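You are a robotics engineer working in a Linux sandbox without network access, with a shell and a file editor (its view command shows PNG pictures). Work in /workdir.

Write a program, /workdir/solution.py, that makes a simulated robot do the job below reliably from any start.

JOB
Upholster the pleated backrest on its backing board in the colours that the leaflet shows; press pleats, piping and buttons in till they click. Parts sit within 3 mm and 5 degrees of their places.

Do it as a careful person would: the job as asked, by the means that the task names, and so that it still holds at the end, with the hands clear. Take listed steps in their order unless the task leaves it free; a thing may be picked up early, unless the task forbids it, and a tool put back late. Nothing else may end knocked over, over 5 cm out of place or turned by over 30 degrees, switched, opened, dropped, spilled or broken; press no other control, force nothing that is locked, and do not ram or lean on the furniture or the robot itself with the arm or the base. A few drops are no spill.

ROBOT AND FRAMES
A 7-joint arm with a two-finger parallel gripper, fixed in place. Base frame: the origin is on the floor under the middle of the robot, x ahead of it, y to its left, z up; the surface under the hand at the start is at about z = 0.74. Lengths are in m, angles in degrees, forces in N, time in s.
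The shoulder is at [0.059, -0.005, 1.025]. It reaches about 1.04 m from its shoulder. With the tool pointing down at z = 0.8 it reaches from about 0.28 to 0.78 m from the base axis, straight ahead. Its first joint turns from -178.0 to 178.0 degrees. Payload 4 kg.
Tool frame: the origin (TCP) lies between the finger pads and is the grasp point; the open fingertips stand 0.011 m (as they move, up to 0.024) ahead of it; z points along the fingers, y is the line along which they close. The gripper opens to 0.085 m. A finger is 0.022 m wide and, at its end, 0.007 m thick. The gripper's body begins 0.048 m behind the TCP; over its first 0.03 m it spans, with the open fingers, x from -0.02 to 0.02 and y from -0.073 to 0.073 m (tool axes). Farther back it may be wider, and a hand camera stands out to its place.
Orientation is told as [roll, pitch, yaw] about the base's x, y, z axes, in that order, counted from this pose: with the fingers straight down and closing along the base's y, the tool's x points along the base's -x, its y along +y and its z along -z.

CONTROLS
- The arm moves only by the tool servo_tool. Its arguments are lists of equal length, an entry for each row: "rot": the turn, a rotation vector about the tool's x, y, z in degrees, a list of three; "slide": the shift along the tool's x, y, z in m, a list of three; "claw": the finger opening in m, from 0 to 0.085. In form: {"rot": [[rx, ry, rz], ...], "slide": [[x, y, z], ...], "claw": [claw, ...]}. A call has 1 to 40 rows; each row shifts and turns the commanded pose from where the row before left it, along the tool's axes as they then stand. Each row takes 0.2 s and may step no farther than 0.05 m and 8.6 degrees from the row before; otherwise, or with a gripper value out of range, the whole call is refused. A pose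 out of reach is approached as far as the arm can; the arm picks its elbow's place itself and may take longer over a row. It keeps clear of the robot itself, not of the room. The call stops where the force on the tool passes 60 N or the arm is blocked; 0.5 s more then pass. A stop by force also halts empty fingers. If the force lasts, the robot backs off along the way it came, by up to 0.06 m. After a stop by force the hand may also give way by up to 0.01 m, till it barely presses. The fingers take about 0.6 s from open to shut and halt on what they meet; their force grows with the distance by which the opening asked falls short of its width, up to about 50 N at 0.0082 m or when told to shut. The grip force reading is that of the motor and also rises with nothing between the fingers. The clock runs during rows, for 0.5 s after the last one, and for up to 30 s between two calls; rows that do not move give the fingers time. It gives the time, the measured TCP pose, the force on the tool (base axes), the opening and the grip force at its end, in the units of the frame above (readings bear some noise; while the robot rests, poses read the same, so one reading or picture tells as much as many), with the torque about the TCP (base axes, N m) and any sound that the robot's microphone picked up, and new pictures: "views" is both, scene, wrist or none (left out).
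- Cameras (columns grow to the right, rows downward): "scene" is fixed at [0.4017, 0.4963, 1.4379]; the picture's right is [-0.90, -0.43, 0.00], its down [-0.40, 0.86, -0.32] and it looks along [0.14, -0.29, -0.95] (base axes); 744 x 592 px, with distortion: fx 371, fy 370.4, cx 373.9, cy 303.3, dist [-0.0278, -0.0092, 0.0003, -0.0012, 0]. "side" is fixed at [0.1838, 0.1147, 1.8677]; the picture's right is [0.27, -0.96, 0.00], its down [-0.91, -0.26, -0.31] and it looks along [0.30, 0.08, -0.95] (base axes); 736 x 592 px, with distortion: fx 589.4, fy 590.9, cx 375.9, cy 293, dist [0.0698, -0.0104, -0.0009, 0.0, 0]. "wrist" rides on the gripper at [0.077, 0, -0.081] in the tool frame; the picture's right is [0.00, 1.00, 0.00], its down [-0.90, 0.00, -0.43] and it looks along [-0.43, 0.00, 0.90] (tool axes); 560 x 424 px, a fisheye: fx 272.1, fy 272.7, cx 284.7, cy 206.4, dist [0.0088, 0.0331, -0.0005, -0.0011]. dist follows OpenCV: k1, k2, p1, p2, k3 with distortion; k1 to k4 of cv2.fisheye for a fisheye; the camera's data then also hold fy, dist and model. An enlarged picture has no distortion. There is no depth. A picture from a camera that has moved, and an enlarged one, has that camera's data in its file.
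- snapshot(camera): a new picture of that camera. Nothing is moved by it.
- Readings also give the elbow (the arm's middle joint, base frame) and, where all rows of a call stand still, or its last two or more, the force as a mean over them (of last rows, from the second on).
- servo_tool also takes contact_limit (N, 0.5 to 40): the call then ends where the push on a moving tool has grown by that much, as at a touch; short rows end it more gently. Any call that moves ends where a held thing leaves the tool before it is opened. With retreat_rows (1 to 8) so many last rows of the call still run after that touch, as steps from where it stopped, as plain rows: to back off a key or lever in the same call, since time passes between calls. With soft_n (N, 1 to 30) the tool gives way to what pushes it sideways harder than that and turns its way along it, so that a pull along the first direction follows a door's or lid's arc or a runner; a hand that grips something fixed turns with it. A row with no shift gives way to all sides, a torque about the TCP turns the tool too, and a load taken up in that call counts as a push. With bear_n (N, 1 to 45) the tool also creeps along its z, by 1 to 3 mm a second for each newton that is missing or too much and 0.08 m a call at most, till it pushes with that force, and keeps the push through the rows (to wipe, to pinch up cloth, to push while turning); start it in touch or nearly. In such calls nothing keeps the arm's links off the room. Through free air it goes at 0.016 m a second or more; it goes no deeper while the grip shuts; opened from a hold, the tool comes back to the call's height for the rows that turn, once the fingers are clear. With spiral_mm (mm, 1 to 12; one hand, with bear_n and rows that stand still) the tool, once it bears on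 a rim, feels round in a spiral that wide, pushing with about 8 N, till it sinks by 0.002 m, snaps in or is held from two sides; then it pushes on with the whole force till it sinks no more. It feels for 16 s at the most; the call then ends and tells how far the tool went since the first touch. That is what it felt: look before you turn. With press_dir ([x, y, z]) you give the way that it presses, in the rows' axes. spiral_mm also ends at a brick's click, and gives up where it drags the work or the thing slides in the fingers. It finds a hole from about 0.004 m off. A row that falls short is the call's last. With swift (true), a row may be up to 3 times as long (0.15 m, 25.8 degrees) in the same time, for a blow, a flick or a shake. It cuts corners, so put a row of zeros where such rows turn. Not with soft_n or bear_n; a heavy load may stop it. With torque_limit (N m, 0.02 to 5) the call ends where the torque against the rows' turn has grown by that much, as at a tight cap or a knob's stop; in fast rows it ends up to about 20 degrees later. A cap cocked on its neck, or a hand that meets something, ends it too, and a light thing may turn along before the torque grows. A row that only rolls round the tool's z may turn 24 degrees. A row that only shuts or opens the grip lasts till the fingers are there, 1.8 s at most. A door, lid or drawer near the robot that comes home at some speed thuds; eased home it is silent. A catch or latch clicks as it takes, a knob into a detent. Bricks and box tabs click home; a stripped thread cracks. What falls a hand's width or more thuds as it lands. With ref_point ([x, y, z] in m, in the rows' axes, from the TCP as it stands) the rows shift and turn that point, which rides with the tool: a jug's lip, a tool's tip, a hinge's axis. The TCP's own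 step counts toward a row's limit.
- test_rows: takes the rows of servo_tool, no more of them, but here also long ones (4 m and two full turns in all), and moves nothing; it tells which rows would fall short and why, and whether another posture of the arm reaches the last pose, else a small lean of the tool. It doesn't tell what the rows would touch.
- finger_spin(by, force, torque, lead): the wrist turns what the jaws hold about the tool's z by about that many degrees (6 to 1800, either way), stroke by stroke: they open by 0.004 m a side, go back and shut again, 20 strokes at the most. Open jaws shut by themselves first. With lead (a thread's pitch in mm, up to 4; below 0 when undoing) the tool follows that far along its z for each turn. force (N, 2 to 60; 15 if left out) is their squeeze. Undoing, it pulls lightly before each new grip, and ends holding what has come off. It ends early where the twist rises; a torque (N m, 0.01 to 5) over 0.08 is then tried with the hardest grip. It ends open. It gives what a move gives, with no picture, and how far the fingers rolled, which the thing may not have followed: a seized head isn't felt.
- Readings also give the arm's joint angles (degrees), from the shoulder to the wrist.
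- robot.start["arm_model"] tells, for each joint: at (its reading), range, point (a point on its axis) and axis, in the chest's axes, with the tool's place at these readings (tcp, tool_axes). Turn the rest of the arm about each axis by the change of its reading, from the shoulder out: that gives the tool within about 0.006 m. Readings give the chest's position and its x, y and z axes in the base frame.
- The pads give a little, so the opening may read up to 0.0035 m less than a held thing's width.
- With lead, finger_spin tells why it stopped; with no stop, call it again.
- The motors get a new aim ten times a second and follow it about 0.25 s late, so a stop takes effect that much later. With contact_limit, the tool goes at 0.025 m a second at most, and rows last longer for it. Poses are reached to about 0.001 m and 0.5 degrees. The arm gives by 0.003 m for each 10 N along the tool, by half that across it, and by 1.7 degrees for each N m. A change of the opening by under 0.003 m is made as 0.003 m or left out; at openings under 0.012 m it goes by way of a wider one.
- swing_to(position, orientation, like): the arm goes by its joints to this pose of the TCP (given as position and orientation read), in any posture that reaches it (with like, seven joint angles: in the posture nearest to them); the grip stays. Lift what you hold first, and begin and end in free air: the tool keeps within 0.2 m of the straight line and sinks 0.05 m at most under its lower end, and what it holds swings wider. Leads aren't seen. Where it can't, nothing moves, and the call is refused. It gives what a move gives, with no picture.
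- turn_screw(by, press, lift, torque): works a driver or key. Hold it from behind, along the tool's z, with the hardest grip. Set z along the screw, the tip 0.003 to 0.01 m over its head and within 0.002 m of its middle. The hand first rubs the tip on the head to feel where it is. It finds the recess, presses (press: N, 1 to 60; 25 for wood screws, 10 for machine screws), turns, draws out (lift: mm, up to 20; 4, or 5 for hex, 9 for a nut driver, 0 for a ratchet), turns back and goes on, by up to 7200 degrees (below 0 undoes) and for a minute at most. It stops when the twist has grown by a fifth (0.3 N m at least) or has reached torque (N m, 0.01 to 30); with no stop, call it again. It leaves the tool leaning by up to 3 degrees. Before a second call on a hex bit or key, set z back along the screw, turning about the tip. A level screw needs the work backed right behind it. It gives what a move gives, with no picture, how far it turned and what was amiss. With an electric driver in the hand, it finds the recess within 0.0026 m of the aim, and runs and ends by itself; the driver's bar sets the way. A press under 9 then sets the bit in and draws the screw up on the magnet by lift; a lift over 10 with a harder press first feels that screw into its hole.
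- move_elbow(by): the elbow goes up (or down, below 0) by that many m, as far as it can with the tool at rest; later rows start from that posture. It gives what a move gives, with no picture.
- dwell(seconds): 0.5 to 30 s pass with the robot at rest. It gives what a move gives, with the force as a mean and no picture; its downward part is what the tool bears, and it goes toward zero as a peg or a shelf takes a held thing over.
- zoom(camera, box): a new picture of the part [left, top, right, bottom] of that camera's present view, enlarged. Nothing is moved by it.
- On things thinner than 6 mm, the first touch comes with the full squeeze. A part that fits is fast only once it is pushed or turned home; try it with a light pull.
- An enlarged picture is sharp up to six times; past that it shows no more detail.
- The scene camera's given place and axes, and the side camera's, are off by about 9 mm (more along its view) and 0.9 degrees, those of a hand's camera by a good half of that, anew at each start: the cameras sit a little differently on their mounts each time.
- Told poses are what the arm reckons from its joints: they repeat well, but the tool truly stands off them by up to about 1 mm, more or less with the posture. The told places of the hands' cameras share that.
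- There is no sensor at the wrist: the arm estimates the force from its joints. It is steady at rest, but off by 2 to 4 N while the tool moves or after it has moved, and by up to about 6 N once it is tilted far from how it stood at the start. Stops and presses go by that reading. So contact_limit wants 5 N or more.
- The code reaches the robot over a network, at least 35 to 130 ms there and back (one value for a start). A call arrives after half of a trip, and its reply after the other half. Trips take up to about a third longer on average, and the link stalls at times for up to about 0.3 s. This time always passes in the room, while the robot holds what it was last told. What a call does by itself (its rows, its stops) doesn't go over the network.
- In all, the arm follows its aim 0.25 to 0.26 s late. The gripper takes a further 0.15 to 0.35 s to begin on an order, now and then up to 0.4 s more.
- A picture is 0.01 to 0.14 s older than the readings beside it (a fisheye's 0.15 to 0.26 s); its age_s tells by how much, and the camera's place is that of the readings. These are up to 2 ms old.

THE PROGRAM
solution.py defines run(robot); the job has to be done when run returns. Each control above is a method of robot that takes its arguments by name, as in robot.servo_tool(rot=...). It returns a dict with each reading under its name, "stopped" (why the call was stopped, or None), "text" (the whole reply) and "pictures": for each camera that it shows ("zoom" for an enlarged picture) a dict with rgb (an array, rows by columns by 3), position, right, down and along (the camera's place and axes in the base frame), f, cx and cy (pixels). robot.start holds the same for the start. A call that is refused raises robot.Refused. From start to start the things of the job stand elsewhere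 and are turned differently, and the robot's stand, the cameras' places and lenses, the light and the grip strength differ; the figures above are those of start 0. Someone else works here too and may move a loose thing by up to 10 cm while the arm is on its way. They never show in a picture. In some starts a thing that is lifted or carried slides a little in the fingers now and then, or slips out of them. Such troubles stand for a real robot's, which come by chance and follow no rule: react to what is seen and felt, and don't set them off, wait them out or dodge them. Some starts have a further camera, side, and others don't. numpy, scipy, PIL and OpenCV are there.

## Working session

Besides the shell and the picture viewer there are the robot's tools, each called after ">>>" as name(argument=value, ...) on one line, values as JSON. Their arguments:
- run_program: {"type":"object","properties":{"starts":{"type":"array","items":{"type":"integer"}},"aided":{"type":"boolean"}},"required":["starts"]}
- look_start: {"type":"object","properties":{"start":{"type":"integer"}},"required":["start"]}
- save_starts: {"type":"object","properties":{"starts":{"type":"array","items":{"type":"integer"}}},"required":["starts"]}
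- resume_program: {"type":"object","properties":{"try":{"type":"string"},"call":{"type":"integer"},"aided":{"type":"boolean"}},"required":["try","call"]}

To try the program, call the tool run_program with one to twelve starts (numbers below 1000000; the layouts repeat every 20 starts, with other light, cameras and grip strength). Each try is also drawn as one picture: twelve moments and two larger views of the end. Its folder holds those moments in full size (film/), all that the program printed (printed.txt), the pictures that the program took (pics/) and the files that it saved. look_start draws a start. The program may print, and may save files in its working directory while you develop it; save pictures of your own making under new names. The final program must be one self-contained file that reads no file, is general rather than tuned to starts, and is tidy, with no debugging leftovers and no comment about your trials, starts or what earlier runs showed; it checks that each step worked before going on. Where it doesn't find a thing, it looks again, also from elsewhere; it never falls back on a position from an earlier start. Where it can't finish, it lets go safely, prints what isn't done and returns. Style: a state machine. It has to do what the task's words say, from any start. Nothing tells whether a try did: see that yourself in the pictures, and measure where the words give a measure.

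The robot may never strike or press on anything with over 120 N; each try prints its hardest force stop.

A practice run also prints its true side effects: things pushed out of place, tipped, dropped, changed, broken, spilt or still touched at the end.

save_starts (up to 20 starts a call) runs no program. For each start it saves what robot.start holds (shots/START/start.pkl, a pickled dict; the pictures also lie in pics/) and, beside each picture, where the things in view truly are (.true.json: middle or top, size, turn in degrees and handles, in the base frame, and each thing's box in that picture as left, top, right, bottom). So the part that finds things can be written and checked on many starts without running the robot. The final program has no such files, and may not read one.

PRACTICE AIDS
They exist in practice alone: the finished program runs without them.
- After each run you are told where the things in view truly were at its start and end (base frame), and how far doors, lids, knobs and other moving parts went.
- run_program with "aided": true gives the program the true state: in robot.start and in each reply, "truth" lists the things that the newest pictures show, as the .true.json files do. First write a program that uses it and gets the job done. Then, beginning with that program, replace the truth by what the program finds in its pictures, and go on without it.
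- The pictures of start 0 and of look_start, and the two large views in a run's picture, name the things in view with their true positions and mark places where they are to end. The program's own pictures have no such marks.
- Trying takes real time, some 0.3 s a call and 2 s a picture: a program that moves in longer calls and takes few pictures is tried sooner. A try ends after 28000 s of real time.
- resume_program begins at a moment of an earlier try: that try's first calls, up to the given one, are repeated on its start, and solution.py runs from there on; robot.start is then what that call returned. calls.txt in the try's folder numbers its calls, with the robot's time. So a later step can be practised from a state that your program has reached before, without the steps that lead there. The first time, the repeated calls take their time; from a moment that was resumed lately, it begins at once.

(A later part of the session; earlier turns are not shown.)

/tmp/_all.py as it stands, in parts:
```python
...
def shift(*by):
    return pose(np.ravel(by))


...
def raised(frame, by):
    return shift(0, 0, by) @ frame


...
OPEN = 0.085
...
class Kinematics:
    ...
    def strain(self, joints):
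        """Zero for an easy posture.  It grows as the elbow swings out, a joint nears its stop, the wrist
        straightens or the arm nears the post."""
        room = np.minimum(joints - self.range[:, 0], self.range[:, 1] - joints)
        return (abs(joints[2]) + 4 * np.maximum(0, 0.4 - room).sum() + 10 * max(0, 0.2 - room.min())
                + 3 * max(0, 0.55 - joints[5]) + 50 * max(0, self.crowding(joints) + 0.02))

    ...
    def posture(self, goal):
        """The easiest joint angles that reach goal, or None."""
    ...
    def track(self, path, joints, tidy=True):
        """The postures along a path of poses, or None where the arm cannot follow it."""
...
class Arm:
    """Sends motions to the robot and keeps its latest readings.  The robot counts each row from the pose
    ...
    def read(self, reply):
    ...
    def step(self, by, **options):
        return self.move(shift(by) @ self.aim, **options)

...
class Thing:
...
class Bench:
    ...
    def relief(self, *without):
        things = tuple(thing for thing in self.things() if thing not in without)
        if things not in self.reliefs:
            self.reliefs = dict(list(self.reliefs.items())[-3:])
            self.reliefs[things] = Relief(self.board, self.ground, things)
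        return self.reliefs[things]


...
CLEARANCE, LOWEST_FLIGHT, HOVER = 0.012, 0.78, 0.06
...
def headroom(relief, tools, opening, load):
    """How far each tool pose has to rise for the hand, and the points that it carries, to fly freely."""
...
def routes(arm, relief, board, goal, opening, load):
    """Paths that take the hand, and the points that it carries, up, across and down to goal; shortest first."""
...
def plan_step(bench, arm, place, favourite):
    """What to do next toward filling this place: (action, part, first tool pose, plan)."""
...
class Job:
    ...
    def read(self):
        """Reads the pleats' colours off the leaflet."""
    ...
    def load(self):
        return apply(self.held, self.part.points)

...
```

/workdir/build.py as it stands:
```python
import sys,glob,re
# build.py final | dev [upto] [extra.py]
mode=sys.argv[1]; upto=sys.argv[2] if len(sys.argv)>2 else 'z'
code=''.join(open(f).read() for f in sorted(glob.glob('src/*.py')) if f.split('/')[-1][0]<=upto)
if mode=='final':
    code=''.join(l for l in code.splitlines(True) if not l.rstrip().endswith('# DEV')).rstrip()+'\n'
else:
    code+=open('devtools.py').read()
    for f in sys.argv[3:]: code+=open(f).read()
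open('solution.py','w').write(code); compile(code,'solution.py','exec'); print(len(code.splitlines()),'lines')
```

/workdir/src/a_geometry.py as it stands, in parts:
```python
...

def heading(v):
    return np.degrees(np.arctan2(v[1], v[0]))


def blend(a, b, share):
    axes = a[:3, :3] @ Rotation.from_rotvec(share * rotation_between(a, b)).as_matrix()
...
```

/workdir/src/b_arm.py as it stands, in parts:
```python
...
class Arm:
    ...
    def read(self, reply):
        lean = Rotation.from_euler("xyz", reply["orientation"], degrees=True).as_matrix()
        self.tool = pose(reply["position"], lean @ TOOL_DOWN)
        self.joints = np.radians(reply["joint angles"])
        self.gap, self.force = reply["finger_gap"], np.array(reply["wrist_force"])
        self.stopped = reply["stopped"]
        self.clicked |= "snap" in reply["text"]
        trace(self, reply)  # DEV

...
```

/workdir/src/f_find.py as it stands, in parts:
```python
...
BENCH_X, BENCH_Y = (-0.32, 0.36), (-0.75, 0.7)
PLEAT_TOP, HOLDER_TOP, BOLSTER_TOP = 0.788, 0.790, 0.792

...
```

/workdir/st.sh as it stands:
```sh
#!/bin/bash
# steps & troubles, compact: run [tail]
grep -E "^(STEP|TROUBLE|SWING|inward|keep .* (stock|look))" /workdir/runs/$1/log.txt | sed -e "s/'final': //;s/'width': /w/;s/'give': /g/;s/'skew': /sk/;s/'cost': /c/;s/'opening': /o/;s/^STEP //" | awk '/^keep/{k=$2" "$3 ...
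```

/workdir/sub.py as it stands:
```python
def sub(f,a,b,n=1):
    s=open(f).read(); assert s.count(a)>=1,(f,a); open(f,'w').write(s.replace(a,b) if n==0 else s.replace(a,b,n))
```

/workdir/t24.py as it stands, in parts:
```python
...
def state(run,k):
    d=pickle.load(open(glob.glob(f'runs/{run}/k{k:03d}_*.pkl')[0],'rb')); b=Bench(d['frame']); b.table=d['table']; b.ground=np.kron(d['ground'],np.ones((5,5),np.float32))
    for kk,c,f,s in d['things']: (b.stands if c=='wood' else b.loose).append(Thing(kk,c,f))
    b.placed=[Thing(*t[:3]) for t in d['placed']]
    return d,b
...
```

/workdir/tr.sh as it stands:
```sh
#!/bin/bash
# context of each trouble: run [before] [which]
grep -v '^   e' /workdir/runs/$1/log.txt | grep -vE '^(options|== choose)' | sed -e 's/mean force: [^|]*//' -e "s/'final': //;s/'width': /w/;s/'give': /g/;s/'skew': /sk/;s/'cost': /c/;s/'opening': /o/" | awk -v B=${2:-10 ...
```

```bash
cd /workdir; python3 - <<'E'
from sub import sub
sub('src/a_geometry.py','''def heading(v):
    return np.degrees(np.arctan2(v[1], v[0]))


''','')
sub('src/b_arm.py','''        self.gap, self.force = reply["finger_gap"], np.array(reply["wrist_force"])
        self.stopped = reply["stopped"]
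''','''        self.gap, self.stopped = reply["finger_gap"], reply["stopped"]
''')
sub('src/f_find.py','PLEAT_TOP, HOLDER_TOP, BOLSTER_TOP = 0.788, 0.790, 0.792','PLEAT_TOP, BOLSTER_TOP = 0.788, 0.792')
E
while pgrep -f t29.py >/dev/null; do sleep 5; done; cat /tmp/a.txt; python3 build.py dev; cp -r src bak/src_033
```

```text
(3, 13, 10) 21s ...pp park(w12s18.04558127414103c4.4)
(15, 4, 11) 28s .pppp park(w22s-42.54245592382001c10.0)
(3, 17, 14) 25s ..ppp park(w12s1.997727948069155c4.2)
(15, 16, 15) 33s ...p park(w12s-12.672472344503852c4.4) FAIL 150,447 r0.86
(12, 9, 17) 29s ...pp park(w12s12.85268456719497c4.5)
2212 lines
```

>>> run_program(starts=[102,103,104,108,111,112,115,116])

```text
start 102: the program ran to its end; ended at 1221 s after 620 calls; force stops 0; side effects: none; picture: runs/033_start102/film.png
truly, at the start (base frame, m): vinyl bolster middle [0.651, 0.088, 0.76], turned -43.0 degrees; vinyl bolster middle [0.739, 0.065, 0.76], turned -46.0 degrees; vinyl pleat middle [0.267, 0.371, 0.758], turned -45.0 degrees; vinyl pleat middle [0.332, 0.535, 0.758], turned -53.0 degrees; vinyl pleat middle [0.112, 0.52, 0.758], turned 138.0 degrees; vinyl pleat middle [0.392, 0.485, 0.758], turned -45.0 degrees; vinyl pleat middle [0.211, 0.418, 0.758], turned -45.0 degrees; tufting button middle [0.111, 0.398, 0.747], turned -59.0 degrees; tufting button middle [0.231, 0.25, 0.747], turned -75.0 degrees; tufting button middle [0.461, 0.555, 0.747], turned -50.0 degrees; tufting button middle [0.299, 0.296, 0.754], turned 127.0 degrees; tufting button middle [0.471, 0.473, 0.748], turned 110.0 degrees; tufting button middle [0.16, 0.47, 0.748], turned 13.0 degrees; piping strip middle [0.768, -0.228, 0.746], turned -116.0 degrees; piping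 strip middle [0.875, -0.069, 0.746], turned 160.0 degrees; piping strip middle [0.738, -0.11, 0.762], turned -45.0 degrees
truly, at the end (base frame, m): vinyl bolster middle [0.575, 0.334, 0.772], turned 45.0 degrees; vinyl bolster middle [0.436, 0.197, 0.772], turned -135.0 degrees; vinyl pleat middle [0.593, 0.178, 0.77], turned -45.0 degrees; vinyl pleat middle [0.549, 0.221, 0.77], turned -45.0 degrees; vinyl pleat middle [0.506, 0.265, 0.77], turned 135.0 degrees; vinyl pleat middle [0.462, 0.309, 0.77], turned -45.0 degrees; vinyl pleat middle [0.418, 0.353, 0.77], turned -45.0 degrees; tufting button middle [0.366, 0.267, 0.774], turned -61.0 degrees; tufting button middle [0.436, 0.196, 0.774], turned -91.0 degrees; tufting button middle [0.507, 0.125, 0.774], turned -62.0 degrees; tufting button middle [0.504, 0.405, 0.774], turned -88.0 degrees; tufting button middle [0.575, 0.335, 0.774], turned 116.0 degrees; tufting button middle [0.646, 0.264, 0.774], turned 168.0 degrees; piping strip middle [0.484, 0.287, 0.769], turned 135.0 degrees; piping strip middle [0.571, 0.2, 0.769], turned 135.0 degrees; piping strip middle [0.44, 0.331, 0.769], turned -45.0 degrees
The leaflet shows: white, teal, blue, teal, white
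The backrest is done.

start 103: the program ran to its end; ended at 1195 s after 647 calls; force stops 0; side effects: none; picture: runs/033_start103/film.png
truly, at the start (base frame, m): vinyl bolster middle [0.563, 0.144, 0.76], turned -44.0 degrees; vinyl bolster middle [0.649, 0.116, 0.76], turned -50.0 degrees; vinyl pleat middle [0.198, 0.412, 0.758], turned -40.0 degrees; vinyl pleat middle [0.264, 0.612, 0.758], turned -45.0 degrees; vinyl pleat middle [0.078, 0.542, 0.758], turned 136.0 degrees; vinyl pleat middle [0.335, 0.593, 0.758], turned -46.0 degrees; vinyl pleat middle [0.141, 0.474, 0.758], turned -32.0 degrees; tufting button middle [0.008, 0.548, 0.747], turned -73.0 degrees; tufting button middle [0.268, 0.704, 0.748], turned 116.0 degrees; tufting button middle [0.258, 0.79, 0.748], turned -87.0 degrees; tufting button middle [0.197, 0.784, 0.745], turned -177.0 degrees; tufting button middle [0.313, 0.488, 0.748], turned -139.0 degrees; tufting button middle [0.126, 0.644, 0.747], turned 178.0 degrees; piping strip middle [0.636, -0.008, 0.762], turned -45.0 degrees; piping strip middle [0.758, 0.113, 0.762], turned -45.0 degrees; piping strip middle [0.731, -0.047, 0.749], turned -45.0 degrees
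truly, at the end (base frame, m): vinyl bolster middle [0.504, 0.405, 0.772], turned -135.0 degrees; vinyl bolster middle [0.366, 0.266, 0.772], turned 45.0 degrees; vinyl pleat middle [0.347, 0.424, 0.77], turned -45.0 degrees; vinyl pleat middle [0.391, 0.38, 0.77], turned -45.0 degrees; vinyl pleat middle [0.435, 0.336, 0.77], turned 135.0 degrees; vinyl pleat middle [0.479, 0.292, 0.77], turned -45.0 degrees; vinyl pleat middle [0.523, 0.248, 0.77], turned -45.0 degrees; tufting button middle [0.433, 0.476, 0.774], turned -61.0 degrees; tufting button middle [0.436, 0.196, 0.774], turned -121.0 degrees; tufting button middle [0.575, 0.335, 0.774], turned -150.0 degrees; tufting button middle [0.295, 0.337, 0.774], turned -79.0 degrees; tufting button middle [0.504, 0.405, 0.774], turned 143.0 degrees; tufting button middle [0.366, 0.267, 0.774], turned 155.0 degrees; piping strip middle [0.413, 0.358, 0.769], turned -45.0 degrees; piping strip middle [0.369, 0.402, 0.769], turned -45.0 degrees; piping strip middle [0.457, 0.314, 0.769], turned 135.0 degrees
The leaflet shows: white, teal, blue, teal, white
The backrest is done.

start 104: the program ran to its end; ended at 1204 s after 583 calls; force stops 0; side effects: none; picture: runs/033_start104/film.png
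truly, at the start (base frame, m): vinyl bolster middle [0.452, -0.259, 0.76], turned -92.0 degrees; vinyl bolster middle [0.469, -0.34, 0.76], turned -91.0 degrees; vinyl pleat middle [0.314, 0.097, 0.758], turned 168.0 degrees; vinyl pleat middle [0.578, 0.297, 0.758], turned -107.0 degrees; vinyl pleat middle [0.395, 0.376, 0.758], turned -90.0 degrees; vinyl pleat middle [0.57, 0.216, 0.758], turned -90.0 degrees; vinyl pleat middle [0.365, 0.303, 0.758], turned -85.0 degrees; tufting button middle [0.552, 0.462, 0.746], turned 87.0 degrees; tufting button middle [0.468, 0.427, 0.747], turned 137.0 degrees; tufting button middle [0.651, 0.382, 0.747], turned -61.0 degrees; tufting button middle [0.404, 0.245, 0.747], turned 120.0 degrees; tufting button middle [0.421, 0.186, 0.748], turned 123.0 degrees; tufting button middle [0.623, 0.176, 0.75], turned 108.0 degrees; piping strip middle [0.394, -0.548, 0.746], turned -104.0 degrees; piping strip middle [0.566, -0.406, 0.762], turned -90.0 degrees; piping strip middle [0.611, -0.537, 0.746], turned -89.0 degrees
truly, at the end (base frame, m): vinyl bolster middle [0.593, -0.021, 0.772], turned -180.0 degrees; vinyl bolster middle [0.397, -0.021, 0.772], turned -180.0 degrees; vinyl pleat middle [0.495, -0.144, 0.77], turned 90.0 degrees; vinyl pleat middle [0.495, -0.082, 0.77], turned -90.0 degrees; vinyl pleat middle [0.495, -0.02, 0.77], turned -90.0 degrees; vinyl pleat middle [0.495, 0.042, 0.77], turned -90.0 degrees; vinyl pleat middle [0.495, 0.104, 0.77], turned -90.0 degrees; tufting button middle [0.397, -0.02, 0.774], turned 111.0 degrees; tufting button middle [0.593, -0.02, 0.774], turned -134.0 degrees; tufting button middle [0.397, -0.12, 0.774], turned -106.0 degrees; tufting button middle [0.593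, 0.08, 0.774], turned 105.0 degrees; tufting button middle [0.593, -0.12, 0.774], turned 138.0 degrees; tufting button middle [0.397, 0.08, 0.774], turned -122.0 degrees; piping strip middle [0.495, 0.011, 0.769], turned -90.0 degrees; piping strip middle [0.495, 0.073, 0.769], turned -90.0 degrees; piping strip middle [0.495, -0.051, 0.769], turned -90.0 degrees
The leaflet shows: white, teal, blue, teal, white
Setback: the button slipped out of the fingers
Setback: the button slipped out of the fingers
The backrest is done.

start 108: the program ran to its end; ended at 1276 s after 597 calls; force stops 0; side effects: none; picture: runs/033_start108/film.png
truly, at the start (base frame, m): vinyl bolster middle [0.467, -0.442, 0.76], turned -90.0 degrees; vinyl bolster middle [0.455, -0.549, 0.76], turned -89.0 degrees; vinyl pleat middle [0.392, 0.012, 0.758], turned -108.0 degrees; vinyl pleat middle [0.601, 0.103, 0.758], turned -98.0 degrees; vinyl pleat middle [0.383, 0.171, 0.758], turned -88.0 degrees; vinyl pleat middle [0.57, 0.016, 0.758], turned -90.0 degrees; vinyl pleat middle [0.405, 0.102, 0.758], turned -86.0 degrees; tufting button middle [0.347, 0.238, 0.747], turned 145.0 degrees; tufting button middle [0.665, 0.236, 0.747], turned -138.0 degrees; tufting button middle [0.608, 0.243, 0.747], turned 51.0 degrees; tufting button middle [0.524, -0.04, 0.748], turned -172.0 degrees; tufting button middle [0.496, 0.184, 0.748], turned -75.0 degrees; tufting button middle [0.685, 0.019, 0.747], turned -55.0 degrees; piping strip middle [0.394, -0.606, 0.762], turned -90.0 degrees; piping strip middle [0.659, -0.546, 0.749], turned 0.0 degrees; piping strip middle [0.362, -0.711, 0.748], turned -90.0 degrees
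truly, at the end (base frame, m): vinyl bolster middle [0.593, -0.22, 0.772], turned -180.0 degrees; vinyl bolster middle [0.397, -0.219, 0.772], turned -180.0 degrees; vinyl pleat middle [0.495, -0.344, 0.77], turned -90.0 degrees; vinyl pleat middle [0.495, -0.282, 0.77], turned -90.0 degrees; vinyl pleat middle [0.495, -0.22, 0.77], turned -90.0 degrees; vinyl pleat middle [0.495, -0.158, 0.77], turned -90.0 degrees; vinyl pleat middle [0.495, -0.096, 0.77], turned -90.0 degrees; tufting button middle [0.593, -0.32, 0.774], turned 99.0 degrees; tufting button middle [0.593, -0.12, 0.774], turned -136.0 degrees; tufting button middle [0.397, -0.22, 0.774], turned -105.0 degrees; tufting button middle [0.593, -0.22, 0.774], turned 147.0 degrees; tufting button middle [0.397, -0.32, 0.774], turned -133.0 degrees; tufting button middle [0.397, -0.12, 0.774], turned 96.0 degrees; piping strip middle [0.495, -0.127, 0.769], turned -90.0 degrees; piping strip middle [0.495, -0.251, 0.769], turned 90.0 degrees; piping strip middle [0.495, -0.313, 0.769], turned 90.0 degrees
The leaflet shows: white, teal, blue, teal, white
Setback: the arm found no way to a pose
The backrest is done.

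start 111: the program ran to its end; ended at 1376 s after 735 calls; force stops 0; side effects: rest button0 on the floor; picture: runs/033_start111/film.png
truly, at the start (base frame, m): vinyl bolster middle [0.7, 0.0, 0.76], turned -51.0 degrees; vinyl bolster middle [0.788, -0.038, 0.76], turned -45.0 degrees; vinyl pleat middle [0.318, 0.291, 0.758], turned -51.0 degrees; vinyl pleat middle [0.39, 0.465, 0.758], turned -49.0 degrees; vinyl pleat middle [0.225, 0.404, 0.758], turned -45.0 degrees; vinyl pleat middle [0.445, 0.401, 0.758], turned -37.0 degrees; vinyl pleat middle [0.258, 0.337, 0.758], turned 133.0 degrees; tufting button middle [0.226, 0.489, 0.747], turned -72.0 degrees; tufting button middle [0.248, 0.536, 0.747], turned 156.0 degrees; tufting button middle [0.371, 0.661, 0.746], turned 65.0 degrees; tufting button middle [0.362, 0.137, 0.748], turned -148.0 degrees; tufting button middle [0.161, 0.406, 0.748], turned 44.0 degrees; tufting button middle [0.423, 0.575, 0.748], turned 124.0 degrees; piping strip middle [0.961, -0.128, 0.746], turned 100.0 degrees; piping strip middle [0.899, -0.028, 0.762], turned -45.0 degrees; piping strip middle [0.826, -0.265, 0.746], turned 103.0 degrees
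truly, at the end (base frame, m): vinyl bolster middle [0.646, 0.263, 0.772], turned 45.0 degrees; vinyl bolster middle [0.507, 0.125, 0.772], turned 45.0 degrees; vinyl pleat middle [0.664, 0.107, 0.77], turned -45.0 degrees; vinyl pleat middle [0.62, 0.151, 0.77], turned -45.0 degrees; vinyl pleat middle [0.576, 0.195, 0.77], turned -45.0 degrees; vinyl pleat middle [0.532, 0.238, 0.77], turned -45.0 degrees; vinyl pleat middle [0.489, 0.282, 0.77], turned 135.0 degrees; tufting button middle [0.264, 0.49, 0.008], turned -65.0 degrees; tufting button middle [0.436, 0.196, 0.774], turned 109.0 degrees; tufting button middle [0.716, 0.193, 0.774], turned 145.0 degrees; tufting button middle [0.575, 0.335, 0.774], turned 120.0 degrees; tufting button middle [0.646, 0.264, 0.774], turned 90.0 degrees; tufting button middle [0.507, 0.125, 0.774], turned -118.0 degrees; piping strip middle [0.642, 0.129, 0.769], turned 135.0 degrees; piping strip middle [0.598, 0.173, 0.769], turned 135.0 degrees; piping strip middle [0.554, 0.216, 0.769], turned 135.0 degrees
The leaflet shows: white, teal, blue, teal, white
Setback: the pleat slipped out of the fingers
Setback: the pleat slipped out of the fingers
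Setback: no blue button is in sight
Setback: no blue button is in sight
Setback: no blue button is in sight
Setback: no blue button is in sight
Setback: no blue button is in sight
Setback: no blue button is in sight
Setback: no blue button is in sight
Setback: no blue button is in sight
Not done: blue button

start 112: the program ran to its end; ended at 1048 s after 546 calls; force stops 0; side effects: none; picture: runs/033_start112/film.png
truly, at the start (base frame, m): vinyl bolster middle [0.499, -0.2, 0.76], turned -89.0 degrees; vinyl bolster middle [0.491, -0.29, 0.76], turned 88.0 degrees; vinyl pleat middle [0.393, 0.21, 0.758], turned -179.0 degrees; vinyl pleat middle [0.649, 0.337, 0.758], turned -84.0 degrees; vinyl pleat middle [0.471, 0.44, 0.758], turned -105.0 degrees; vinyl pleat middle [0.62, 0.266, 0.758], turned -90.0 degrees; vinyl pleat middle [0.478, 0.34, 0.758], turned -82.0 degrees; tufting button middle [0.787, 0.482, 0.747], turned 58.0 degrees; tufting button middle [0.658, 0.213, 0.747], turned 22.0 degrees; tufting button middle [0.634, 0.391, 0.747], turned 132.0 degrees; tufting button middle [0.575, 0.422, 0.772], turned -90.0 degrees; tufting button middle [0.363, 0.495, 0.748], turned 109.0 degrees; tufting button middle [0.535, 0.192, 0.754], turned 37.0 degrees; piping strip middle [0.444, -0.356, 0.762], turned -90.0 degrees; piping strip middle [0.704, -0.322, 0.746], turned -152.0 degrees; piping strip middle [0.667, -0.478, 0.746], turned 125.0 degrees
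truly, at the end (base frame, m): vinyl bolster middle [0.447, 0.029, 0.772], turned 0.0 degrees; vinyl bolster middle [0.643, 0.03, 0.772], turned 0.0 degrees; vinyl pleat middle [0.545, -0.094, 0.77], turned 90.0 degrees; vinyl pleat middle [0.545, 0.092, 0.77], turned -90.0 degrees; vinyl pleat middle [0.545, 0.03, 0.77], turned -90.0 degrees; vinyl pleat middle [0.545, -0.032, 0.77], turned -90.0 degrees; vinyl pleat middle [0.545, 0.154, 0.77], turned -90.0 degrees; tufting button middle [0.643, 0.03, 0.774], turned -81.0 degrees; tufting button middle [0.447, 0.03, 0.774], turned -75.0 degrees; tufting button middle [0.447, -0.07, 0.774], turned -110.0 degrees; tufting button middle [0.643, 0.13, 0.774], turned -88.0 degrees; tufting button middle [0.447, 0.13, 0.774], turned 127.0 degrees; tufting button middle [0.643, -0.07, 0.774], turned -74.0 degrees; piping strip middle [0.545, 0.123, 0.769], turned -90.0 degrees; piping strip middle [0.545, -0.063, 0.769], turned -90.0 degrees; piping strip middle [0.545, -0.001, 0.769], turned 90.0 degrees
The leaflet shows: white, teal, blue, teal, white
Setback: the arm found no way to a pose
Setback: the arm found no way to a pose
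The backrest is done.

start 115: the program ran to its end; ended at 1029 s after 508 calls; force stops 0; side effects: none; picture: runs/033_start115/film.png
truly, at the start (base frame, m): vinyl bolster middle [0.554, -0.24, 0.76], turned -89.0 degrees; vinyl bolster middle [0.603, -0.335, 0.76], turned -87.0 degrees; vinyl pleat middle [0.417, 0.168, 0.758], turned 169.0 degrees; vinyl pleat middle [0.684, 0.285, 0.758], turned -87.0 degrees; vinyl pleat middle [0.522, 0.372, 0.758], turned 91.0 degrees; vinyl pleat middle [0.67, 0.216, 0.758], turned -90.0 degrees; vinyl pleat middle [0.502, 0.308, 0.758], turned -90.0 degrees; tufting button middle [0.535, 0.23, 0.747], turned 119.0 degrees; tufting button middle [0.493, 0.435, 0.747], turned -153.0 degrees; tufting button middle [0.561, 0.44, 0.747], turned 54.0 degrees; tufting button middle [0.547, 0.16, 0.748], turned 167.0 degrees; tufting button middle [0.796, 0.433, 0.747], turned 45.0 degrees; tufting button middle [0.619, 0.345, 0.747], turned -124.0 degrees; piping strip middle [0.528, -0.509, 0.746], turned 64.0 degrees; piping strip middle [0.716, -0.53, 0.746], turned 87.0 degrees; piping strip middle [0.404, -0.477, 0.748], turned -166.0 degrees
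truly, at the end (base frame, m): vinyl bolster middle [0.497, -0.02, 0.772], turned 0.0 degrees; vinyl bolster middle [0.693, -0.02, 0.772], turned 180.0 degrees; vinyl pleat middle [0.595, -0.144, 0.77], turned 90.0 degrees; vinyl pleat middle [0.595, 0.042, 0.77], turned -90.0 degrees; vinyl pleat middle [0.595, -0.02, 0.77], turned 90.0 degrees; vinyl pleat middle [0.595, -0.082, 0.77], turned -90.0 degrees; vinyl pleat middle [0.595, 0.104, 0.77], turned -89.0 degrees; tufting button middle [0.693, -0.02, 0.774], turned -135.0 degrees; tufting button middle [0.693, -0.12, 0.774], turned -134.0 degrees; tufting button middle [0.693, 0.08, 0.774], turned 112.0 degrees; tufting button middle [0.497, -0.02, 0.774], turned 13.0 degrees; tufting button middle [0.497, 0.08, 0.774], turned -69.0 degrees; tufting button middle [0.497, -0.12, 0.774], turned -104.0 degrees; piping strip middle [0.595, 0.011, 0.769], turned 90.0 degrees; piping strip middle [0.595, -0.051, 0.769], turned 90.0 degrees; piping strip middle [0.595, -0.113, 0.769], turned 90.0 degrees
The leaflet shows: white, teal, blue, teal, white
The backrest is done.

start 116: the program ran to its end; ended at 1121 s after 551 calls; force stops 0; side effects: none; picture: runs/033_start116/film.png
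truly, at the start (base frame, m): vinyl bolster middle [0.644, 0.085, 0.76], turned -45.0 degrees; vinyl bolster middle [0.748, 0.06, 0.76], turned -45.0 degrees; vinyl pleat middle [0.263, 0.372, 0.758], turned -48.0 degrees; vinyl pleat middle [0.355, 0.558, 0.758], turned -42.0 degrees; vinyl pleat middle [0.136, 0.497, 0.758], turned 178.0 degrees; vinyl pleat middle [0.387, 0.493, 0.758], turned -45.0 degrees; vinyl pleat middle [0.187, 0.39, 0.758], turned -44.0 degrees; tufting button middle [0.246, 0.685, 0.747], turned 169.0 degrees; tufting button middle [0.32, 0.681, 0.747], turned 172.0 degrees; tufting button middle [0.18, 0.621, 0.747], turned 151.0 degrees; tufting button middle [0.424, 0.43, 0.753], turned -179.0 degrees; tufting button middle [0.231, 0.543, 0.748], turned 145.0 degrees; tufting button middle [0.313, 0.627, 0.772], turned -45.0 degrees; piping strip middle [0.82, -0.168, 0.746], turned 140.0 degrees; piping strip middle [0.829, 0.043, 0.762], turned -45.0 degrees; piping strip middle [0.738, -0.11, 0.762], turned -45.0 degrees
truly, at the end (base frame, m): vinyl bolster middle [0.575, 0.334, 0.772], turned -135.0 degrees; vinyl bolster middle [0.437, 0.196, 0.772], turned -135.0 degrees; vinyl pleat middle [0.418, 0.353, 0.77], turned -45.0 degrees; vinyl pleat middle [0.462, 0.309, 0.77], turned -45.0 degrees; vinyl pleat middle [0.506, 0.265, 0.77], turned 135.0 degrees; vinyl pleat middle [0.549, 0.221, 0.77], turned -45.0 degrees; vinyl pleat middle [0.593, 0.178, 0.77], turned -44.0 degrees; tufting button middle [0.366, 0.267, 0.774], turned 128.0 degrees; tufting button middle [0.507, 0.125, 0.774], turned 145.0 degrees; tufting button middle [0.436, 0.196, 0.774], turned -84.0 degrees; tufting button middle [0.575, 0.335,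 0.774], turned -31.0 degrees; tufting button middle [0.646, 0.264, 0.774], turned -135.0 degrees; tufting button middle [0.504, 0.405, 0.774], turned -20.0 degrees; piping strip middle [0.527, 0.243, 0.769], turned 135.0 degrees; piping strip middle [0.484, 0.287, 0.769], turned -45.0 degrees; piping strip middle [0.44, 0.331, 0.769], turned -45.0 degrees
Setback: the hand was stopped on its way: stopped in row 2: the arm was blocked (arm near the robot's body); the commanded pose is now the measured one
The leaflet shows: white, teal, blue, teal, white
The backrest is done.
```

```bash
cd /workdir; ./st.sh 033_start111 70 | cut -c1-150 | head -48; grep "^stock" runs/033_start111/log.txt | head -5 | cut -c1-700
```

```text
2 stock 41.2
17 place pleat [0.225, 0.405, 0.758] {w0.046, g0.009, True, sk0, c0.0, o0.06} [0.0, 0.0, -1.0] @3 look 88.8
TROUBLE the pleat slipped out of the fingers
4 stock 127.3
17 place pleat [0.211, 0.421, 0.758] {w0.046, g0.009, True, sk0, c0.0, o0.06} [0.0, 0.0, -1.0] @5 look 167.0
16 place pleat [0.445, 0.401, 0.758] {w0.046, g0.009, True, sk0, c0.0, o0.06} [0.0, 0.0, -1.0] @9 look 195.4
15 place pleat [0.389, 0.465, 0.758] {w0.046, g0.009, True, sk0, c0.3, o0.054} [0.0, 0.0, -1.0] @13 look 222.7
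TROUBLE the pleat slipped out of the fingers
14 stock 252.8
15 place pleat [0.387, 0.471, 0.758] {w0.046, g0.009, True, sk0, c1.0487, o0.054} [0.0, 0.0, -1.0] @15 look 300.6
14 place pleat [0.257, 0.337, 0.758] {w0.046, g0.009, True, sk0, c0.0, o0.06} [0.0, 0.0, -1.0] @19 look 338.8
13 place pleat [0.317, 0.291, 0.758] {w0.046, g0.009, True, sk0, c0.0, o0.06} [0.0, 0.0, -1.0] @23 look 365.4
12 place strip [0.683, -0.2, 0.746] {w0.033, g0.0035, True, sk0, c0.5032, o0.047} [0.114, 0.08, -0.99] @27 look 397.8
inward 2 [0.0, 0.01, 0.0]
11 park strip [0.826, -0.265, 0.746] {w0.0328, g0.0035, True, sk0, c1.1221, o0.0408} [0.252, 0.06, -0.966] @31 look 463.0
inward 4 [0.02, 0.02, 0.0]
11 place strip [0.417, 0.352, 0.746] {w0.0328, g0.0035, True, sk0, c0.237, o0.0468} [0.0, 0.0, -1.0] @33 look 499.2
10 park strip [0.898, -0.027, 0.763] {w0.0127, g0.002, np.False_, sk0, c1.3954, o0.0267} [0.278, 0.087, -0.957] @37 look 568.8
10 place strip [0.42, 0.354, 0.756] {w0.013, g0.002, True, sk0, c0.0, o0.027} [0.0, 0.0, -1.0] @39 look 595.2
9 park strip [0.961, -0.128, 0.745] {w0.0328, g0.0035, False, sk0, c2.0189, o0.0468} [0.492, 0.09, -0.866] @43 look 627.6
9 place strip [0.388, 0.383, 0.746] {w0.0328, g0.0035, True, sk0, c0.3361, o0.0468} [0.0, 0.0, -1.0] @45 look 670.7
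8 place bolster [0.7, 0.001, 0.76] {w0.05, g0.005, True, sk0, c0.0, o0.064} [0.0, 0.0, -1.0] @49 look 733.8
7 place bolster [0.787, -0.038, 0.76] {w0.05, g0.005, True, sk0, c0.31, o0.064} [0.0, 0.0, -1.0] @53 look 771.8
6 place button [0.381, 0.149, 0.751] {w0.022, g0.0055, True, sk0, c0.9772, o0.036} [-0.511, -0.134, -0.849] @57 look 829.5
inward 27 [-0.025, 0.135, 0.0]
5 park button [0.134, 0.405, 0.752] {w0.022, g0.0055, False, sk0, c0.0, o0.036} [0.0, 0.0, -1.0] @61 look 884.1
inward 16 [0.08, -0.015, 0.0]
5 place button [0.409, 0.37, 0.751] {w0.022, g0.0055, True, sk0, c0.0, o0.036} [0.492, -0.434, -0.755] @63 look 919.6
4 park button [0.381, 0.642, 0.751] {w0.022, g0.0055, False, sk0, c0.3717, o0.03} [0.0, 0.0, -1.0] @67 look 963.5
inward 5 [0.02, -0.02, 0.0]
4 place button [0.414, 0.34, 0.751] {w0.022, g0.0055, True, sk0, c0.0, o0.036} [-0.254, 0.605, -0.755] @69 look 994.7
3 park button [0.266, 0.548, 0.751] {w0.006, g0.0025, False, sk0, c1.4778, o0.02} [0.143, 0.099, -0.985] @73 look 1036.4
inward 16 [0.025, -0.08, 0.0]
3 place button [0.405, 0.369, 0.751] {w0.022, g0.0055, True, sk0, c0.0, o0.036} [-0.593, 0.281, -0.755] @75 look 1076.4
2 park button [0.42, 0.55, 0.752] {w0.022, g0.0055, False, sk30, c3.1889, o0.03} [-0.13, 0.115, -0.985] @79 look 1114.3
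2 place button [0.416, 0.342, 0.751] {w0.022, g0.0055, True, sk0, c0.1344, o0.036} [-0.12, 0.485, -0.866] @81 look 1138.6
TROUBLE no blue button is in sight
85 stock 1206.2
TROUBLE no blue button is in sight
86 stock 1235.5
TROUBLE no blue button is in sight
87 stock 1263.8
TROUBLE no blue button is in sight
88 stock 1288.4
TROUBLE no blue button is in sight
89 stock 1314.5
TROUBLE no blue button is in sight
90 stock 1341.3
stock [['hw', [76, 412, 13], 1.0], ['rw', [-15, -408, -9], 0.99], ['bw', [-50, -224, 8], 1.0], ['bw', [-15, -314, 8], 1.0], ['pw', [-124, 327, 6], 0.99], ['pw', [-114, 251, 6], 0.95], ['pt', [54, 239, 6], 1.0], ['pt', [60, 323, 6], 1.0], ['pb', [-100, 396, 6], 1.0], ['sr', [70, -386, 10], 1.0], ['sr', [44, -500, -6], 1.0], ['sr', [-149, -502, -6], 0.99], ['sr', [-204, -355, -6], 0.77], ['bb', [-18, 458, -1], 1.0], ['bb', [157, 356, -1], 1.0], ['bb', [-171, 106, -1], 1.0], ['bb', [31, 470, -1], 1.0], ['bb', [179, 455, -1], 0.99], ['bb', [-166, 444, -1], 0.98]]
stock [['hw', [75, 412, 13], 1.0], ['rw', [-15, -408, -9], 0.96], ['bw', [-50, -224, 8], 1.0], ['bw', [-64, -313, 8], 0.77], ['pw', [-124, 327, 6], 1.0], ['pw', [-115, 251, 6], 0.99], ['pt', [54, 239, 6], 1.0], ['pt', [60, 324, 6], 1.0], ['pb', [-97, 419, 6], 1.0], ['sr', [71, -386, 10], 1.0], ['sr', [44, -500, -6], 1.0], ['sr', [-149, -502, -6], 0.91], ['sr', [-203, -355, -6], 0.82], ['bb', [178, 455, -1], 1.0], ['bb', [157, 356, -1], 1.0], ['bb', [31, 470, -1], 1.0], ['bb', [-171, 105, -1], 0.98], ['bb', [-162, 461, 3], 0.96]]
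stock [['hw', [76, 412, 13], 0.99], ['rw', [-15, -408, -9], 0.97], ['bw', [-50, -224, 8], 1.0], ['bw', [-15, -314, 8], 1.0], ['pw', [-125, 326, 6], 1.0], ['pw', [-114, 251, 6], 0.98], ['pt', [61, 329, 6], 1.0], ['sr', [71, -386, 10], 1.0], ['sr', [-149, -502, -6], 1.0], ['sr', [44, -500, -6], 1.0], ['sr', [-204, -355, -6], 0.94], ['bb', [140, 362, -1], 1.0], ['bb', [-171, 106, -1], 1.0], ['bb', [179, 455, -1], 0.99], ['bb', [31, 470, -1], 0.99], ['bb', [-163, 462, -1], 0.94]]
stock [['hw', [76, 412, 13], 0.98], ['rw', [-15, -408, -9], 0.99]]
stock [['hw', [76, 412, 13], 0.99], ['rw', [-15, -408, -9], 0.99]]
```

```bash
cd /workdir; ./tr.sh 033_start116 12 | cut -c1-220;  ./tr.sh 033_start112 9 | cut -c1-200; ./tr.sh 033_start108 9 | cut -c1-200
```

```text
--- 1
   > t3.4 [0.5234, 0.2522, 0.9363] [-0.1, 0.1, -45.0] F[-1.7, 1.0, -1.2] gap 0.0853 q[28, 35, -1, 79, 0, 67, 106] 
   > t7.2 [0.4055, 0.5011, 0.9862] [-0.2, 12.7, -135.1] F[0.1, 0.1, -0.3] gap 0.0853 q[68, 35, 22, 71, -12, 63, -2] 
   > t9.6 [0.2713, 0.6354, 0.9861] [0.1, 12.5, -135.0] F[-1.6, -0.5, 0.5] gap 0.0853 q[83, 46, 21, 52, -10, 73, -22] 
   > t11.1 [0.2448, 0.6103, 0.988] [-0.5, 12.2, -136.9] F[-0.9, 0.2, 0.9] gap 0.0853 q[87, 41, 24, 61, -11, 70, -24] 
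   > t12.3 [0.2445, 0.6105, 0.9881] [-0.4, 12.0, -136.9] F[-1.2, 0.0, 1.8] gap 0.0853 q[86, 41, 20, 60, -8, 70, -26] 
   > t13.3 [0.2149, 0.5826, 0.9887] [-0.6, 11.7, -137.4] F[-0.6, 0.8, 1.2] gap 0.0853 q[89, 36, 21, 69, -7, 66, -28] 
   > t14.3 [0.2149, 0.5829, 0.9885] [-0.5, 11.5, -137.4] F[-0.4, 0.4, 0.8] gap 0.0853 q[89, 36, 20, 69, -7, 67, -28] 
   > t15.3 [0.1826, 0.5513, 0.9892] [-0.6, 11.7, -137.4] F[-0.1, 0.6, 0.0] gap 0.0853 q[93, 31, 21, 78, -5, 63, -32] 
   > t16.3 [0.1828, 0.5516, 0.9889] [-0.5, 11.5, -137.4] F[-0.2, 0.9, -0.2] gap 0.0853 q[93, 31, 21, 78, -5, 63, -32] 
   > t17.3 [0.1519, 0.5187, 0.987] [0.0, 12.0, -135.8] F[-0.7, -0.1, -1.6] gap 0.0853 q[96, 26, 17, 86, 0, 59, -36] 
   > t18.3 [0.152, 0.5187, 0.987] [0.0, 11.9, -135.8] F[-0.6, 0.0, -1.8] gap 0.0853 q[95, 26, 17, 86, 0, 60, -36] 
   > t19.3 [0.1497, 0.5169, 0.9869] [0.0, 11.8, -135.8] F[0.1, 0.8, -0.3] gap 0.0853 q[96, 26, 17, 86, 0, 60, -37] stops so far: 1 | stopped in row 2: the arm was blocked (arm near the robot's body); 
TROUBLE the hand was stopped on its way: stopped in row 2: the arm was blocked (arm near the robot's body); the commanded pose is now the measured one
--- 1
   > t833.4 [0.4474, 0.1303, 0.855] [0.0, -0.1, 0.0] F[-0.9, 0.6, -0.3] gap 0.0 q[2, 30, -23, 109, 17, 44, 146] 
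== record
keep 67 done 833.4
STEP 2 park button [0.64, 0.226, 0.751] {w0.012, g0.0015, False, sk0, c3.1193, o0.026} [-0.192, -0.278, -0.941]
== look
   > t839.4 [0.5923, 0.1831, 0.8541] [9.7, 14.7, -120.7] F[-2.2, 0.9, 1.2] gap 0.0852 q[23, 35, 8, 99, -15, 30, 53] 
SWING True 0.1559
   > t842.8 [0.4945, 0.03, 1.0517] [-0.1, 0.0, -120.8] F[-1.0, 1.7, -0.2] gap 0.0852 q[15, 18, 16, 84, -5, 78, 60] 
   > t844.4 [0.4951, 0.0297, 1.0517] [-0.2, -0.1, -122.8] F[-2.1, 2.0, -0.1] gap 0.0852 q[4, 18, 1, 84, 0, 78, 54] 
TROUBLE the arm found no way to a pose
--- 2
   > t867.2 [0.6599, 0.3031, 0.9868] [0.0, 12.6, 179.9] F[-0.9, 0.0, 0.0] gap 0.0852 q[26, 46, -10, 50, 15, 74, -35] 
stock [['hw', [76, 412, 13], 1.0], ['rw', [-14, -408, -9], 0.86], ['bb', [95, 197, -1], 1.0], ['bb', [111, 366, 0], 1.0]]
keep 68 stock 867.2
STEP 2 park button [0.64, 0.227, 0.751] {w0.012, g0.0015, False, sk0, c3.1275, o0.026} [-0.194, -0.277, -0.941]
== look
   > t878.3 [0.6037, 0.3042, 0.8455] [-9.4, 26.8, 102.0] F[-0.3, 1.9, -0.4] gap 0.0852 q[50, 57, 17, 60, 15, 69, -122] 
SWING True 0.1601
   > t881.8 [0.4935, 0.0308, 1.0521] [-0.2, 0.2, 101.7] F[-0.5, 0.3, 1.2] gap 0.0852 q[14, 17, 14, 85, -4, 78, -78] 
   > t885.1 [0.4952, 0.0303, 1.0517] [-0.2, 0.2, 57.0] F[-1.2, 0.6, 0.5] gap 0.0852 q[5, 18, 2, 84, 0, 78, -126] 
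TROUBLE the arm found no way to a pose
--- 1
== record
keep 56 done 777.4
STEP 5 place button [0.694, 0.039, 0.751] {w0.022, g0.0055, True, sk0, c0.1344, o0.036} [-0.203, -0.457, -0.866]
== look
   > t784.2 [0.6842, 0.0925, 0.8663] [-15.4, 5.9, 64.7] F[-0.6, 2.0, 1.1] gap 0.0851 q[30, 49, 30, 72, -11, 54, -120] 
   > t785.5 [0.6839, 0.0922, 0.8661] [-15.4, 5.8, 64.7] F[-0.7, 2.5, 0.8] gap 0.0851 q[24, 47, 17, 72, 2, 53, -128] 
SWING True 0.1051
   > t789.6 [0.4459, -0.2198, 1.0524] [0.0, 0.0, 64.7] F[-0.9, 1.5, 1.7] gap 0.0851 q[-17, 19, 18, 83, -6, 79, -80] 
   > t791.3 [0.4455, -0.2198, 1.0522] [0.1, 0.0, 66.1] F[-1.3, 0.5, 1.8] gap 0.0851 q[-29, 19, 1, 82, 0, 79, -84] 
TROUBLE the arm found no way to a pose
```

```bash
cd /workdir; export OMP_NUM_THREADS=1; ./tr.sh 033_start111 10 1 | cut -c1-220; ./tr.sh 033_start111 7 2 | cut -c1-220; cat t25.py; python3 t25.py 3 033_start111:3:0 033_start111:3:1 033_start111:5:0
```

```text
--- 1
   > t86.8 [0.225, 0.4045, 0.8365] [0.0, 0.0, 45.0] F[0.1, -1.7, -0.3] gap 0.0851 q[37, 43, -49, 104, 41, 52, 121] 
   > t88.8 [0.2251, 0.4046, 0.8368] [0.0, 0.0, 45.0] F[0.3, -0.7, 0.1] gap 0.0851 q[57, 34, -15, 105, 12, 43, 146] 
keep 3 look 88.8
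refit pleat [0.356, 0.709, -0.003] up [0.0, -0.0, 1.0] z 0.758 [[31.2, 1.0], [31.2, 1.0]]
STEP 17 place pleat [0.225, 0.405, 0.758] {w0.046, g0.009, True, sk0, c0.0, o0.06} [0.0, 0.0, -1.0]
== grip
   > t90.9 [0.2253, 0.405, 0.8112] [0.0, 0.0, 45.0] F[-0.6, -1.5, 0.9] gap 0.0605 q[58, 36, -14, 106, 14, 39, 145] 
   > t92.9 [0.2257, 0.405, 0.7764] [0.0, 0.1, 45.0] F[-0.9, -1.1, 0.0] gap 0.0602 q[59, 40, -13, 107, 15, 34, 143] 
   > t94.6 [0.2257, 0.4049, 0.7765] [0.0, 0.1, 45.0] F[-1.1, -0.7, 0.7] gap 0.0461 q[58, 40, -13, 107, 15, 34, 143] 
   > t96.2 [0.2258, 0.4054, 0.8315] [0.0, 0.0, 45.0] F[-0.4, -0.6, -0.6] gap 0.0349 q[58, 34, -15, 105, 12, 42, 146] stopped in row 6: the held thing left the tool; the commanded pose is now the measu
TROUBLE the pleat slipped out of the fingers
--- 2
refit pleat [0.12, -0.817, -0.159] up [-0.001, -0.0, 1.0] z 0.7579 [[31.2, 1.0], [31.2, 1.0]]
STEP 15 place pleat [0.389, 0.465, 0.758] {w0.046, g0.009, True, sk0, c0.3, o0.054} [0.0, 0.0, -1.0]
== grip
   > t224.8 [0.3894, 0.4649, 0.8123] [-0.1, -0.2, -138.6] F[-1.0, -1.1, 0.8] gap 0.0541 q[60, 48, 10, 77, -9, 55, -6] 
   > t227.0 [0.3895, 0.4651, 0.7759] [-0.1, -0.2, -138.6] F[-0.3, -0.9, -0.2] gap 0.0541 q[60, 52, 10, 79, -10, 51, -6] 
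   > t228.7 [0.3898, 0.4651, 0.7759] [-0.1, -0.2, -138.6] F[-1.6, -1.8, 0.3] gap 0.0461 q[60, 52, 10, 78, -10, 51, -6] 
   > t230.0 [0.3894, 0.4652, 0.8176] [-0.1, 0.0, -138.6] F[-0.7, -1.4, -0.3] gap 0.0179 q[60, 48, 10, 77, -9, 55, -7] stopped in row 4: the held thing left the tool; the commanded pose is now the meas
TROUBLE the pleat slipped out of the fingers
# montage of kept views: run:k:j ...
import dev,pickle,glob,sys
globals().update(dev.env('j')); from montage import montage
ims=[]
for a in sys.argv[2:]:
    run,k,j=a.split(':'); d=pickle.load(open(glob.glob(f'runs/{run}/k{int(k):03d}_*.pkl')[0],'rb')); v=dev.revive(globals(),d['views'][int(j)])
    t=Thing(*d['part'][:3])
    if d['held'] is not None: t=t.at(d['tool']@d['held'])
    im=dev.draw(globals(),v,[t])
    if v.fisheye:
        c=np.clip(v.project(t.centre).astype(int),110,np.array(im.shape[1::-1])-110); im=cv2.resize(im[c[1]-110:c[1]+110,c[0]-110:c[0]+110],(560,560),interpolation=cv2.INTER_CUBIC)
    cv2.putText(im,a[-9:],(5,25),0,.8,(0,0,255),2); ims.append(im)
montage(ims,int(sys.argv[1]),'v/w.png',.6)
```

View /workdir/v/w.png

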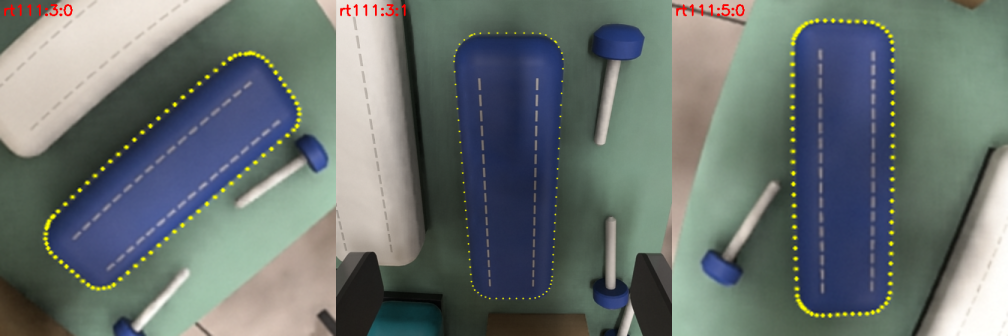

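```bash
cd /workdir; cat > t41.py <<'E'
# all slips: kind, phase, height over grip, where the part was found afterwards
import glob,re,pickle,numpy as np
for f in sorted(glob.glob('runs/02[1-9]_*/log.txt')+glob.glob('runs/03[013-9]*/log.txt')+glob.glob('runs/04*/log.txt')):
    L=open(f).read().split('\n'); run=f.split('/')[1]
    lifts=sum(l=='== grip' for l in L); out=[]
    for i,l in enumerate(L):
        if l.startswith('TROUBLE') and ('slipped' in l or 'left the tool' in l):
            j=max(k for k in range(i) if L[k]=='== grip'); step=[x for x in L[:j] if x.startswith('STEP')][-1]
            kind=step.split()[3]; c=np.array(eval(re.search(r'\[[^\]]*\]',step).group(0)))
            P=[(float(re.search(r't([\d.]+)',x).group(1)),np.array(eval(re.search(r'\[[^\]]*\]',x).group(0))),float(re.search(r'gap (-?[\d.]+)',x).group(1))) for x in L[j:i] if x.startswith('   > ')]
            low=min(range(len(P)),key=lambda k:(round(P[k][1][2],3),-k)) if len(P)<8 else min(range(5),key=lambda k:(round(P[k][1][2],3),-k))
            phase=[x for x in L[j:i] if x.startswith('==')][-1]
            k=[x for x in L[i:] if x.startswith('keep') and 'stock' in x]
            d=pickle.load(open(glob.glob(f'runs/{run}/k{int(k[0].split()[1]):03d}_*')[0],'rb')) if k else None
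            here=c+(P[-1][1]-P[low][1]); near=None
            if d:
                C=[t for t in d['things'] if t[0]==kind]
                if C: t=min(C,key=lambda t:np.linalg.norm((t[2][:3,3]-here)[:2])); near=(((t[2][:3,3]-here)[:2]*1000).round().tolist(),round(float(t[2][2,2]),1))
            out.append(f"   {kind} {phase[3:]} dt {P[-1][0]-P[low][0]:.1f} moved {((P[-1][1]-P[low][1])*1000).round().tolist()} landed {near}")
    if out: print(run,lifts); print('\n'.join(out))
E
python3 t41.py; grep -c "== grip" runs/02[1-9]_*/log.txt runs/03[013]*/log.txt | awk -F: '{s+=$2} END{print s, NR}'
```

```text
025_start22 29
   pleat grip dt 1.5 moved [0.0, -0.0, 53.0] landed ([2.0, -3.0], 1.0)
   strip grip dt 3.2 moved [0.0, -0.0, 52.0] landed ([-3.0, -4.0], 0.1)
   button park dt 6.9 moved [-6.0, -6.0, 114.0] landed ([-28.0, -27.0], 0.2)
025_start24 22
   strip grip dt 1.5 moved [0.0, 0.0, 56.0] landed ([-4.0, -4.0], 0.1)
   button park dt 4.4 moved [87.0, 28.0, 52.0] landed ([-33.0, 29.0], 0.2)
   button grip dt 1.4 moved [-1.0, 0.0, 50.0] landed ([93.0, -46.0], 0.2)
026_start28 22
   strip grip dt 3.0 moved [0.0, 1.0, 21.0] landed ([-20.0, -5.0], 0.1)
026_start29 22
   pleat grip dt 3.9 moved [-0.0, -0.0, 56.0] landed ([-5.0, 29.0], 1.0)
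029_start31 26
   bolster carry dt 6.2 moved [-128.0, 131.0, 66.0] landed ([15.0, -11.0], 1.0)
   button park dt 10.0 moved [38.0, -302.0, 53.0] landed ([-18.0, 4.0], 0.2)
029_start40 12
   pleat grip dt 1.9 moved [-1.0, 0.0, 55.0] landed ([2.0, 0.0], 1.0)
   strip park dt 32.8 moved [-516.0, 639.0, 18.0] landed ([9.0, -21.0], 0.1)
029_start49 23
   button grip dt 7.7 moved [66.0, -74.0, 56.0] landed ([27.0, -18.0], 0.2)
030_start34 24
   bolster grip dt 1.6 moved [0.0, 0.0, 55.0] landed ([-1.0, 2.0], 1.0)
030_start38 25
   strip grip dt 1.6 moved [-0.0, 0.0, 55.0] landed ([-2.0, -6.0], 0.1)
031_start44 13
   strip grip dt 1.9 moved [0.0, 0.0, 54.0] landed ([-1.0, -4.0], 0.1)
   strip carry dt 8.2 moved [-173.0, 57.0, 57.0] landed ([96.0, -67.0], -0.0)
   bolster carry dt 4.4 moved [45.0, 116.0, 61.0] landed ([-61.0, -33.0], 1.0)
033_start104 23
   button grip dt 1.5 moved [0.0, -0.0, 55.0] landed ([76.0, 108.0], 0.2)
   button park dt 18.8 moved [-40.0, -245.0, 5.0] landed ([2.0, -2.0], 0.2)
033_start111 25
   pleat grip dt 1.6 moved [0.0, 1.0, 55.0] landed ([-15.0, 17.0], 1.0)
   pleat grip dt 1.3 moved [-0.0, 0.0, 42.0] landed ([-2.0, 6.0], 1.0)
868 44
```

```bash
cd /workdir; export OMP_NUM_THREADS=1; cat > t42.py <<'E'
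import sys,time
from t24 import *
np.set_printoptions(precision=3,suppress=True)
for run,k in (('033_start112',67),('033_start108',56)):
    st=pickle.load(open(glob.glob(f'runs/{run}/k001_survey.pkl')[0],'rb'))['start']
    class R: start=st
    arm=Arm(R); d,b=state(run,k)
    a,part,first,plan=plan_step(b,arm,Thing(*d['todo'][0][:3]),None)
    for name,tool,op in (('grasp',first,plan[0].opening),('behind',first@shift(0,0,-HOVER),OPEN),('above',raised(first,HOVER),OPEN)):
        h=max(0,headroom(b.relief(),tool,op,None)); j=arm.model.posture(raised(tool,h))
        print(run,name,tool[:3,3],tool[:3,2],round(h,3),None if j is None else (np.degrees(j).round(),round(arm.model.strain(j),2)))
        if j is not None:
            arm.aim=arm.tool=d['tool']; arm.joints=d['joints']
            print('   routes',[arm.model.track(p,arm.joints) is not None for p in routes(arm,b.relief(),b.frame,raised(tool,h),op,None)])
E
python3 t42.py
```

```text
033_start112 grasp [0.644 0.234 0.778] [-0.192 -0.278 -0.941] 0.04 (array([ 27.,  74.,   4.,  21.,   6., 102.,  32.]), np.float64(0.84))
   routes [True, True, True, True, False, False, False]
033_start112 behind [0.656 0.251 0.834] [-0.192 -0.278 -0.941] 0 None
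033_start112 above [0.644 0.234 0.838] [-0.192 -0.278 -0.941] 0 (array([ 27.,  73.,   4.,  19.,   6., 104.,  32.]), np.float64(1.19))
   routes [True, True, True, True, False, False, False]
033_start108 grasp [0.696 0.044 0.768] [-0.203 -0.457 -0.866] 0.05 (array([  16.,   77.,    8.,   20.,   17.,  102., -126.]), np.float64(1.01))
   routes [True, True, True, False, False, False, False]
033_start108 behind [0.708 0.071 0.82 ] [-0.203 -0.457 -0.866] 0 None
033_start108 above [0.696 0.044 0.828] [-0.203 -0.457 -0.866] 0 (array([  16.,   76.,    8.,   19.,   16.,  103., -126.]), np.float64(1.15))
   routes [True, True, False, False, False, False, False]
```

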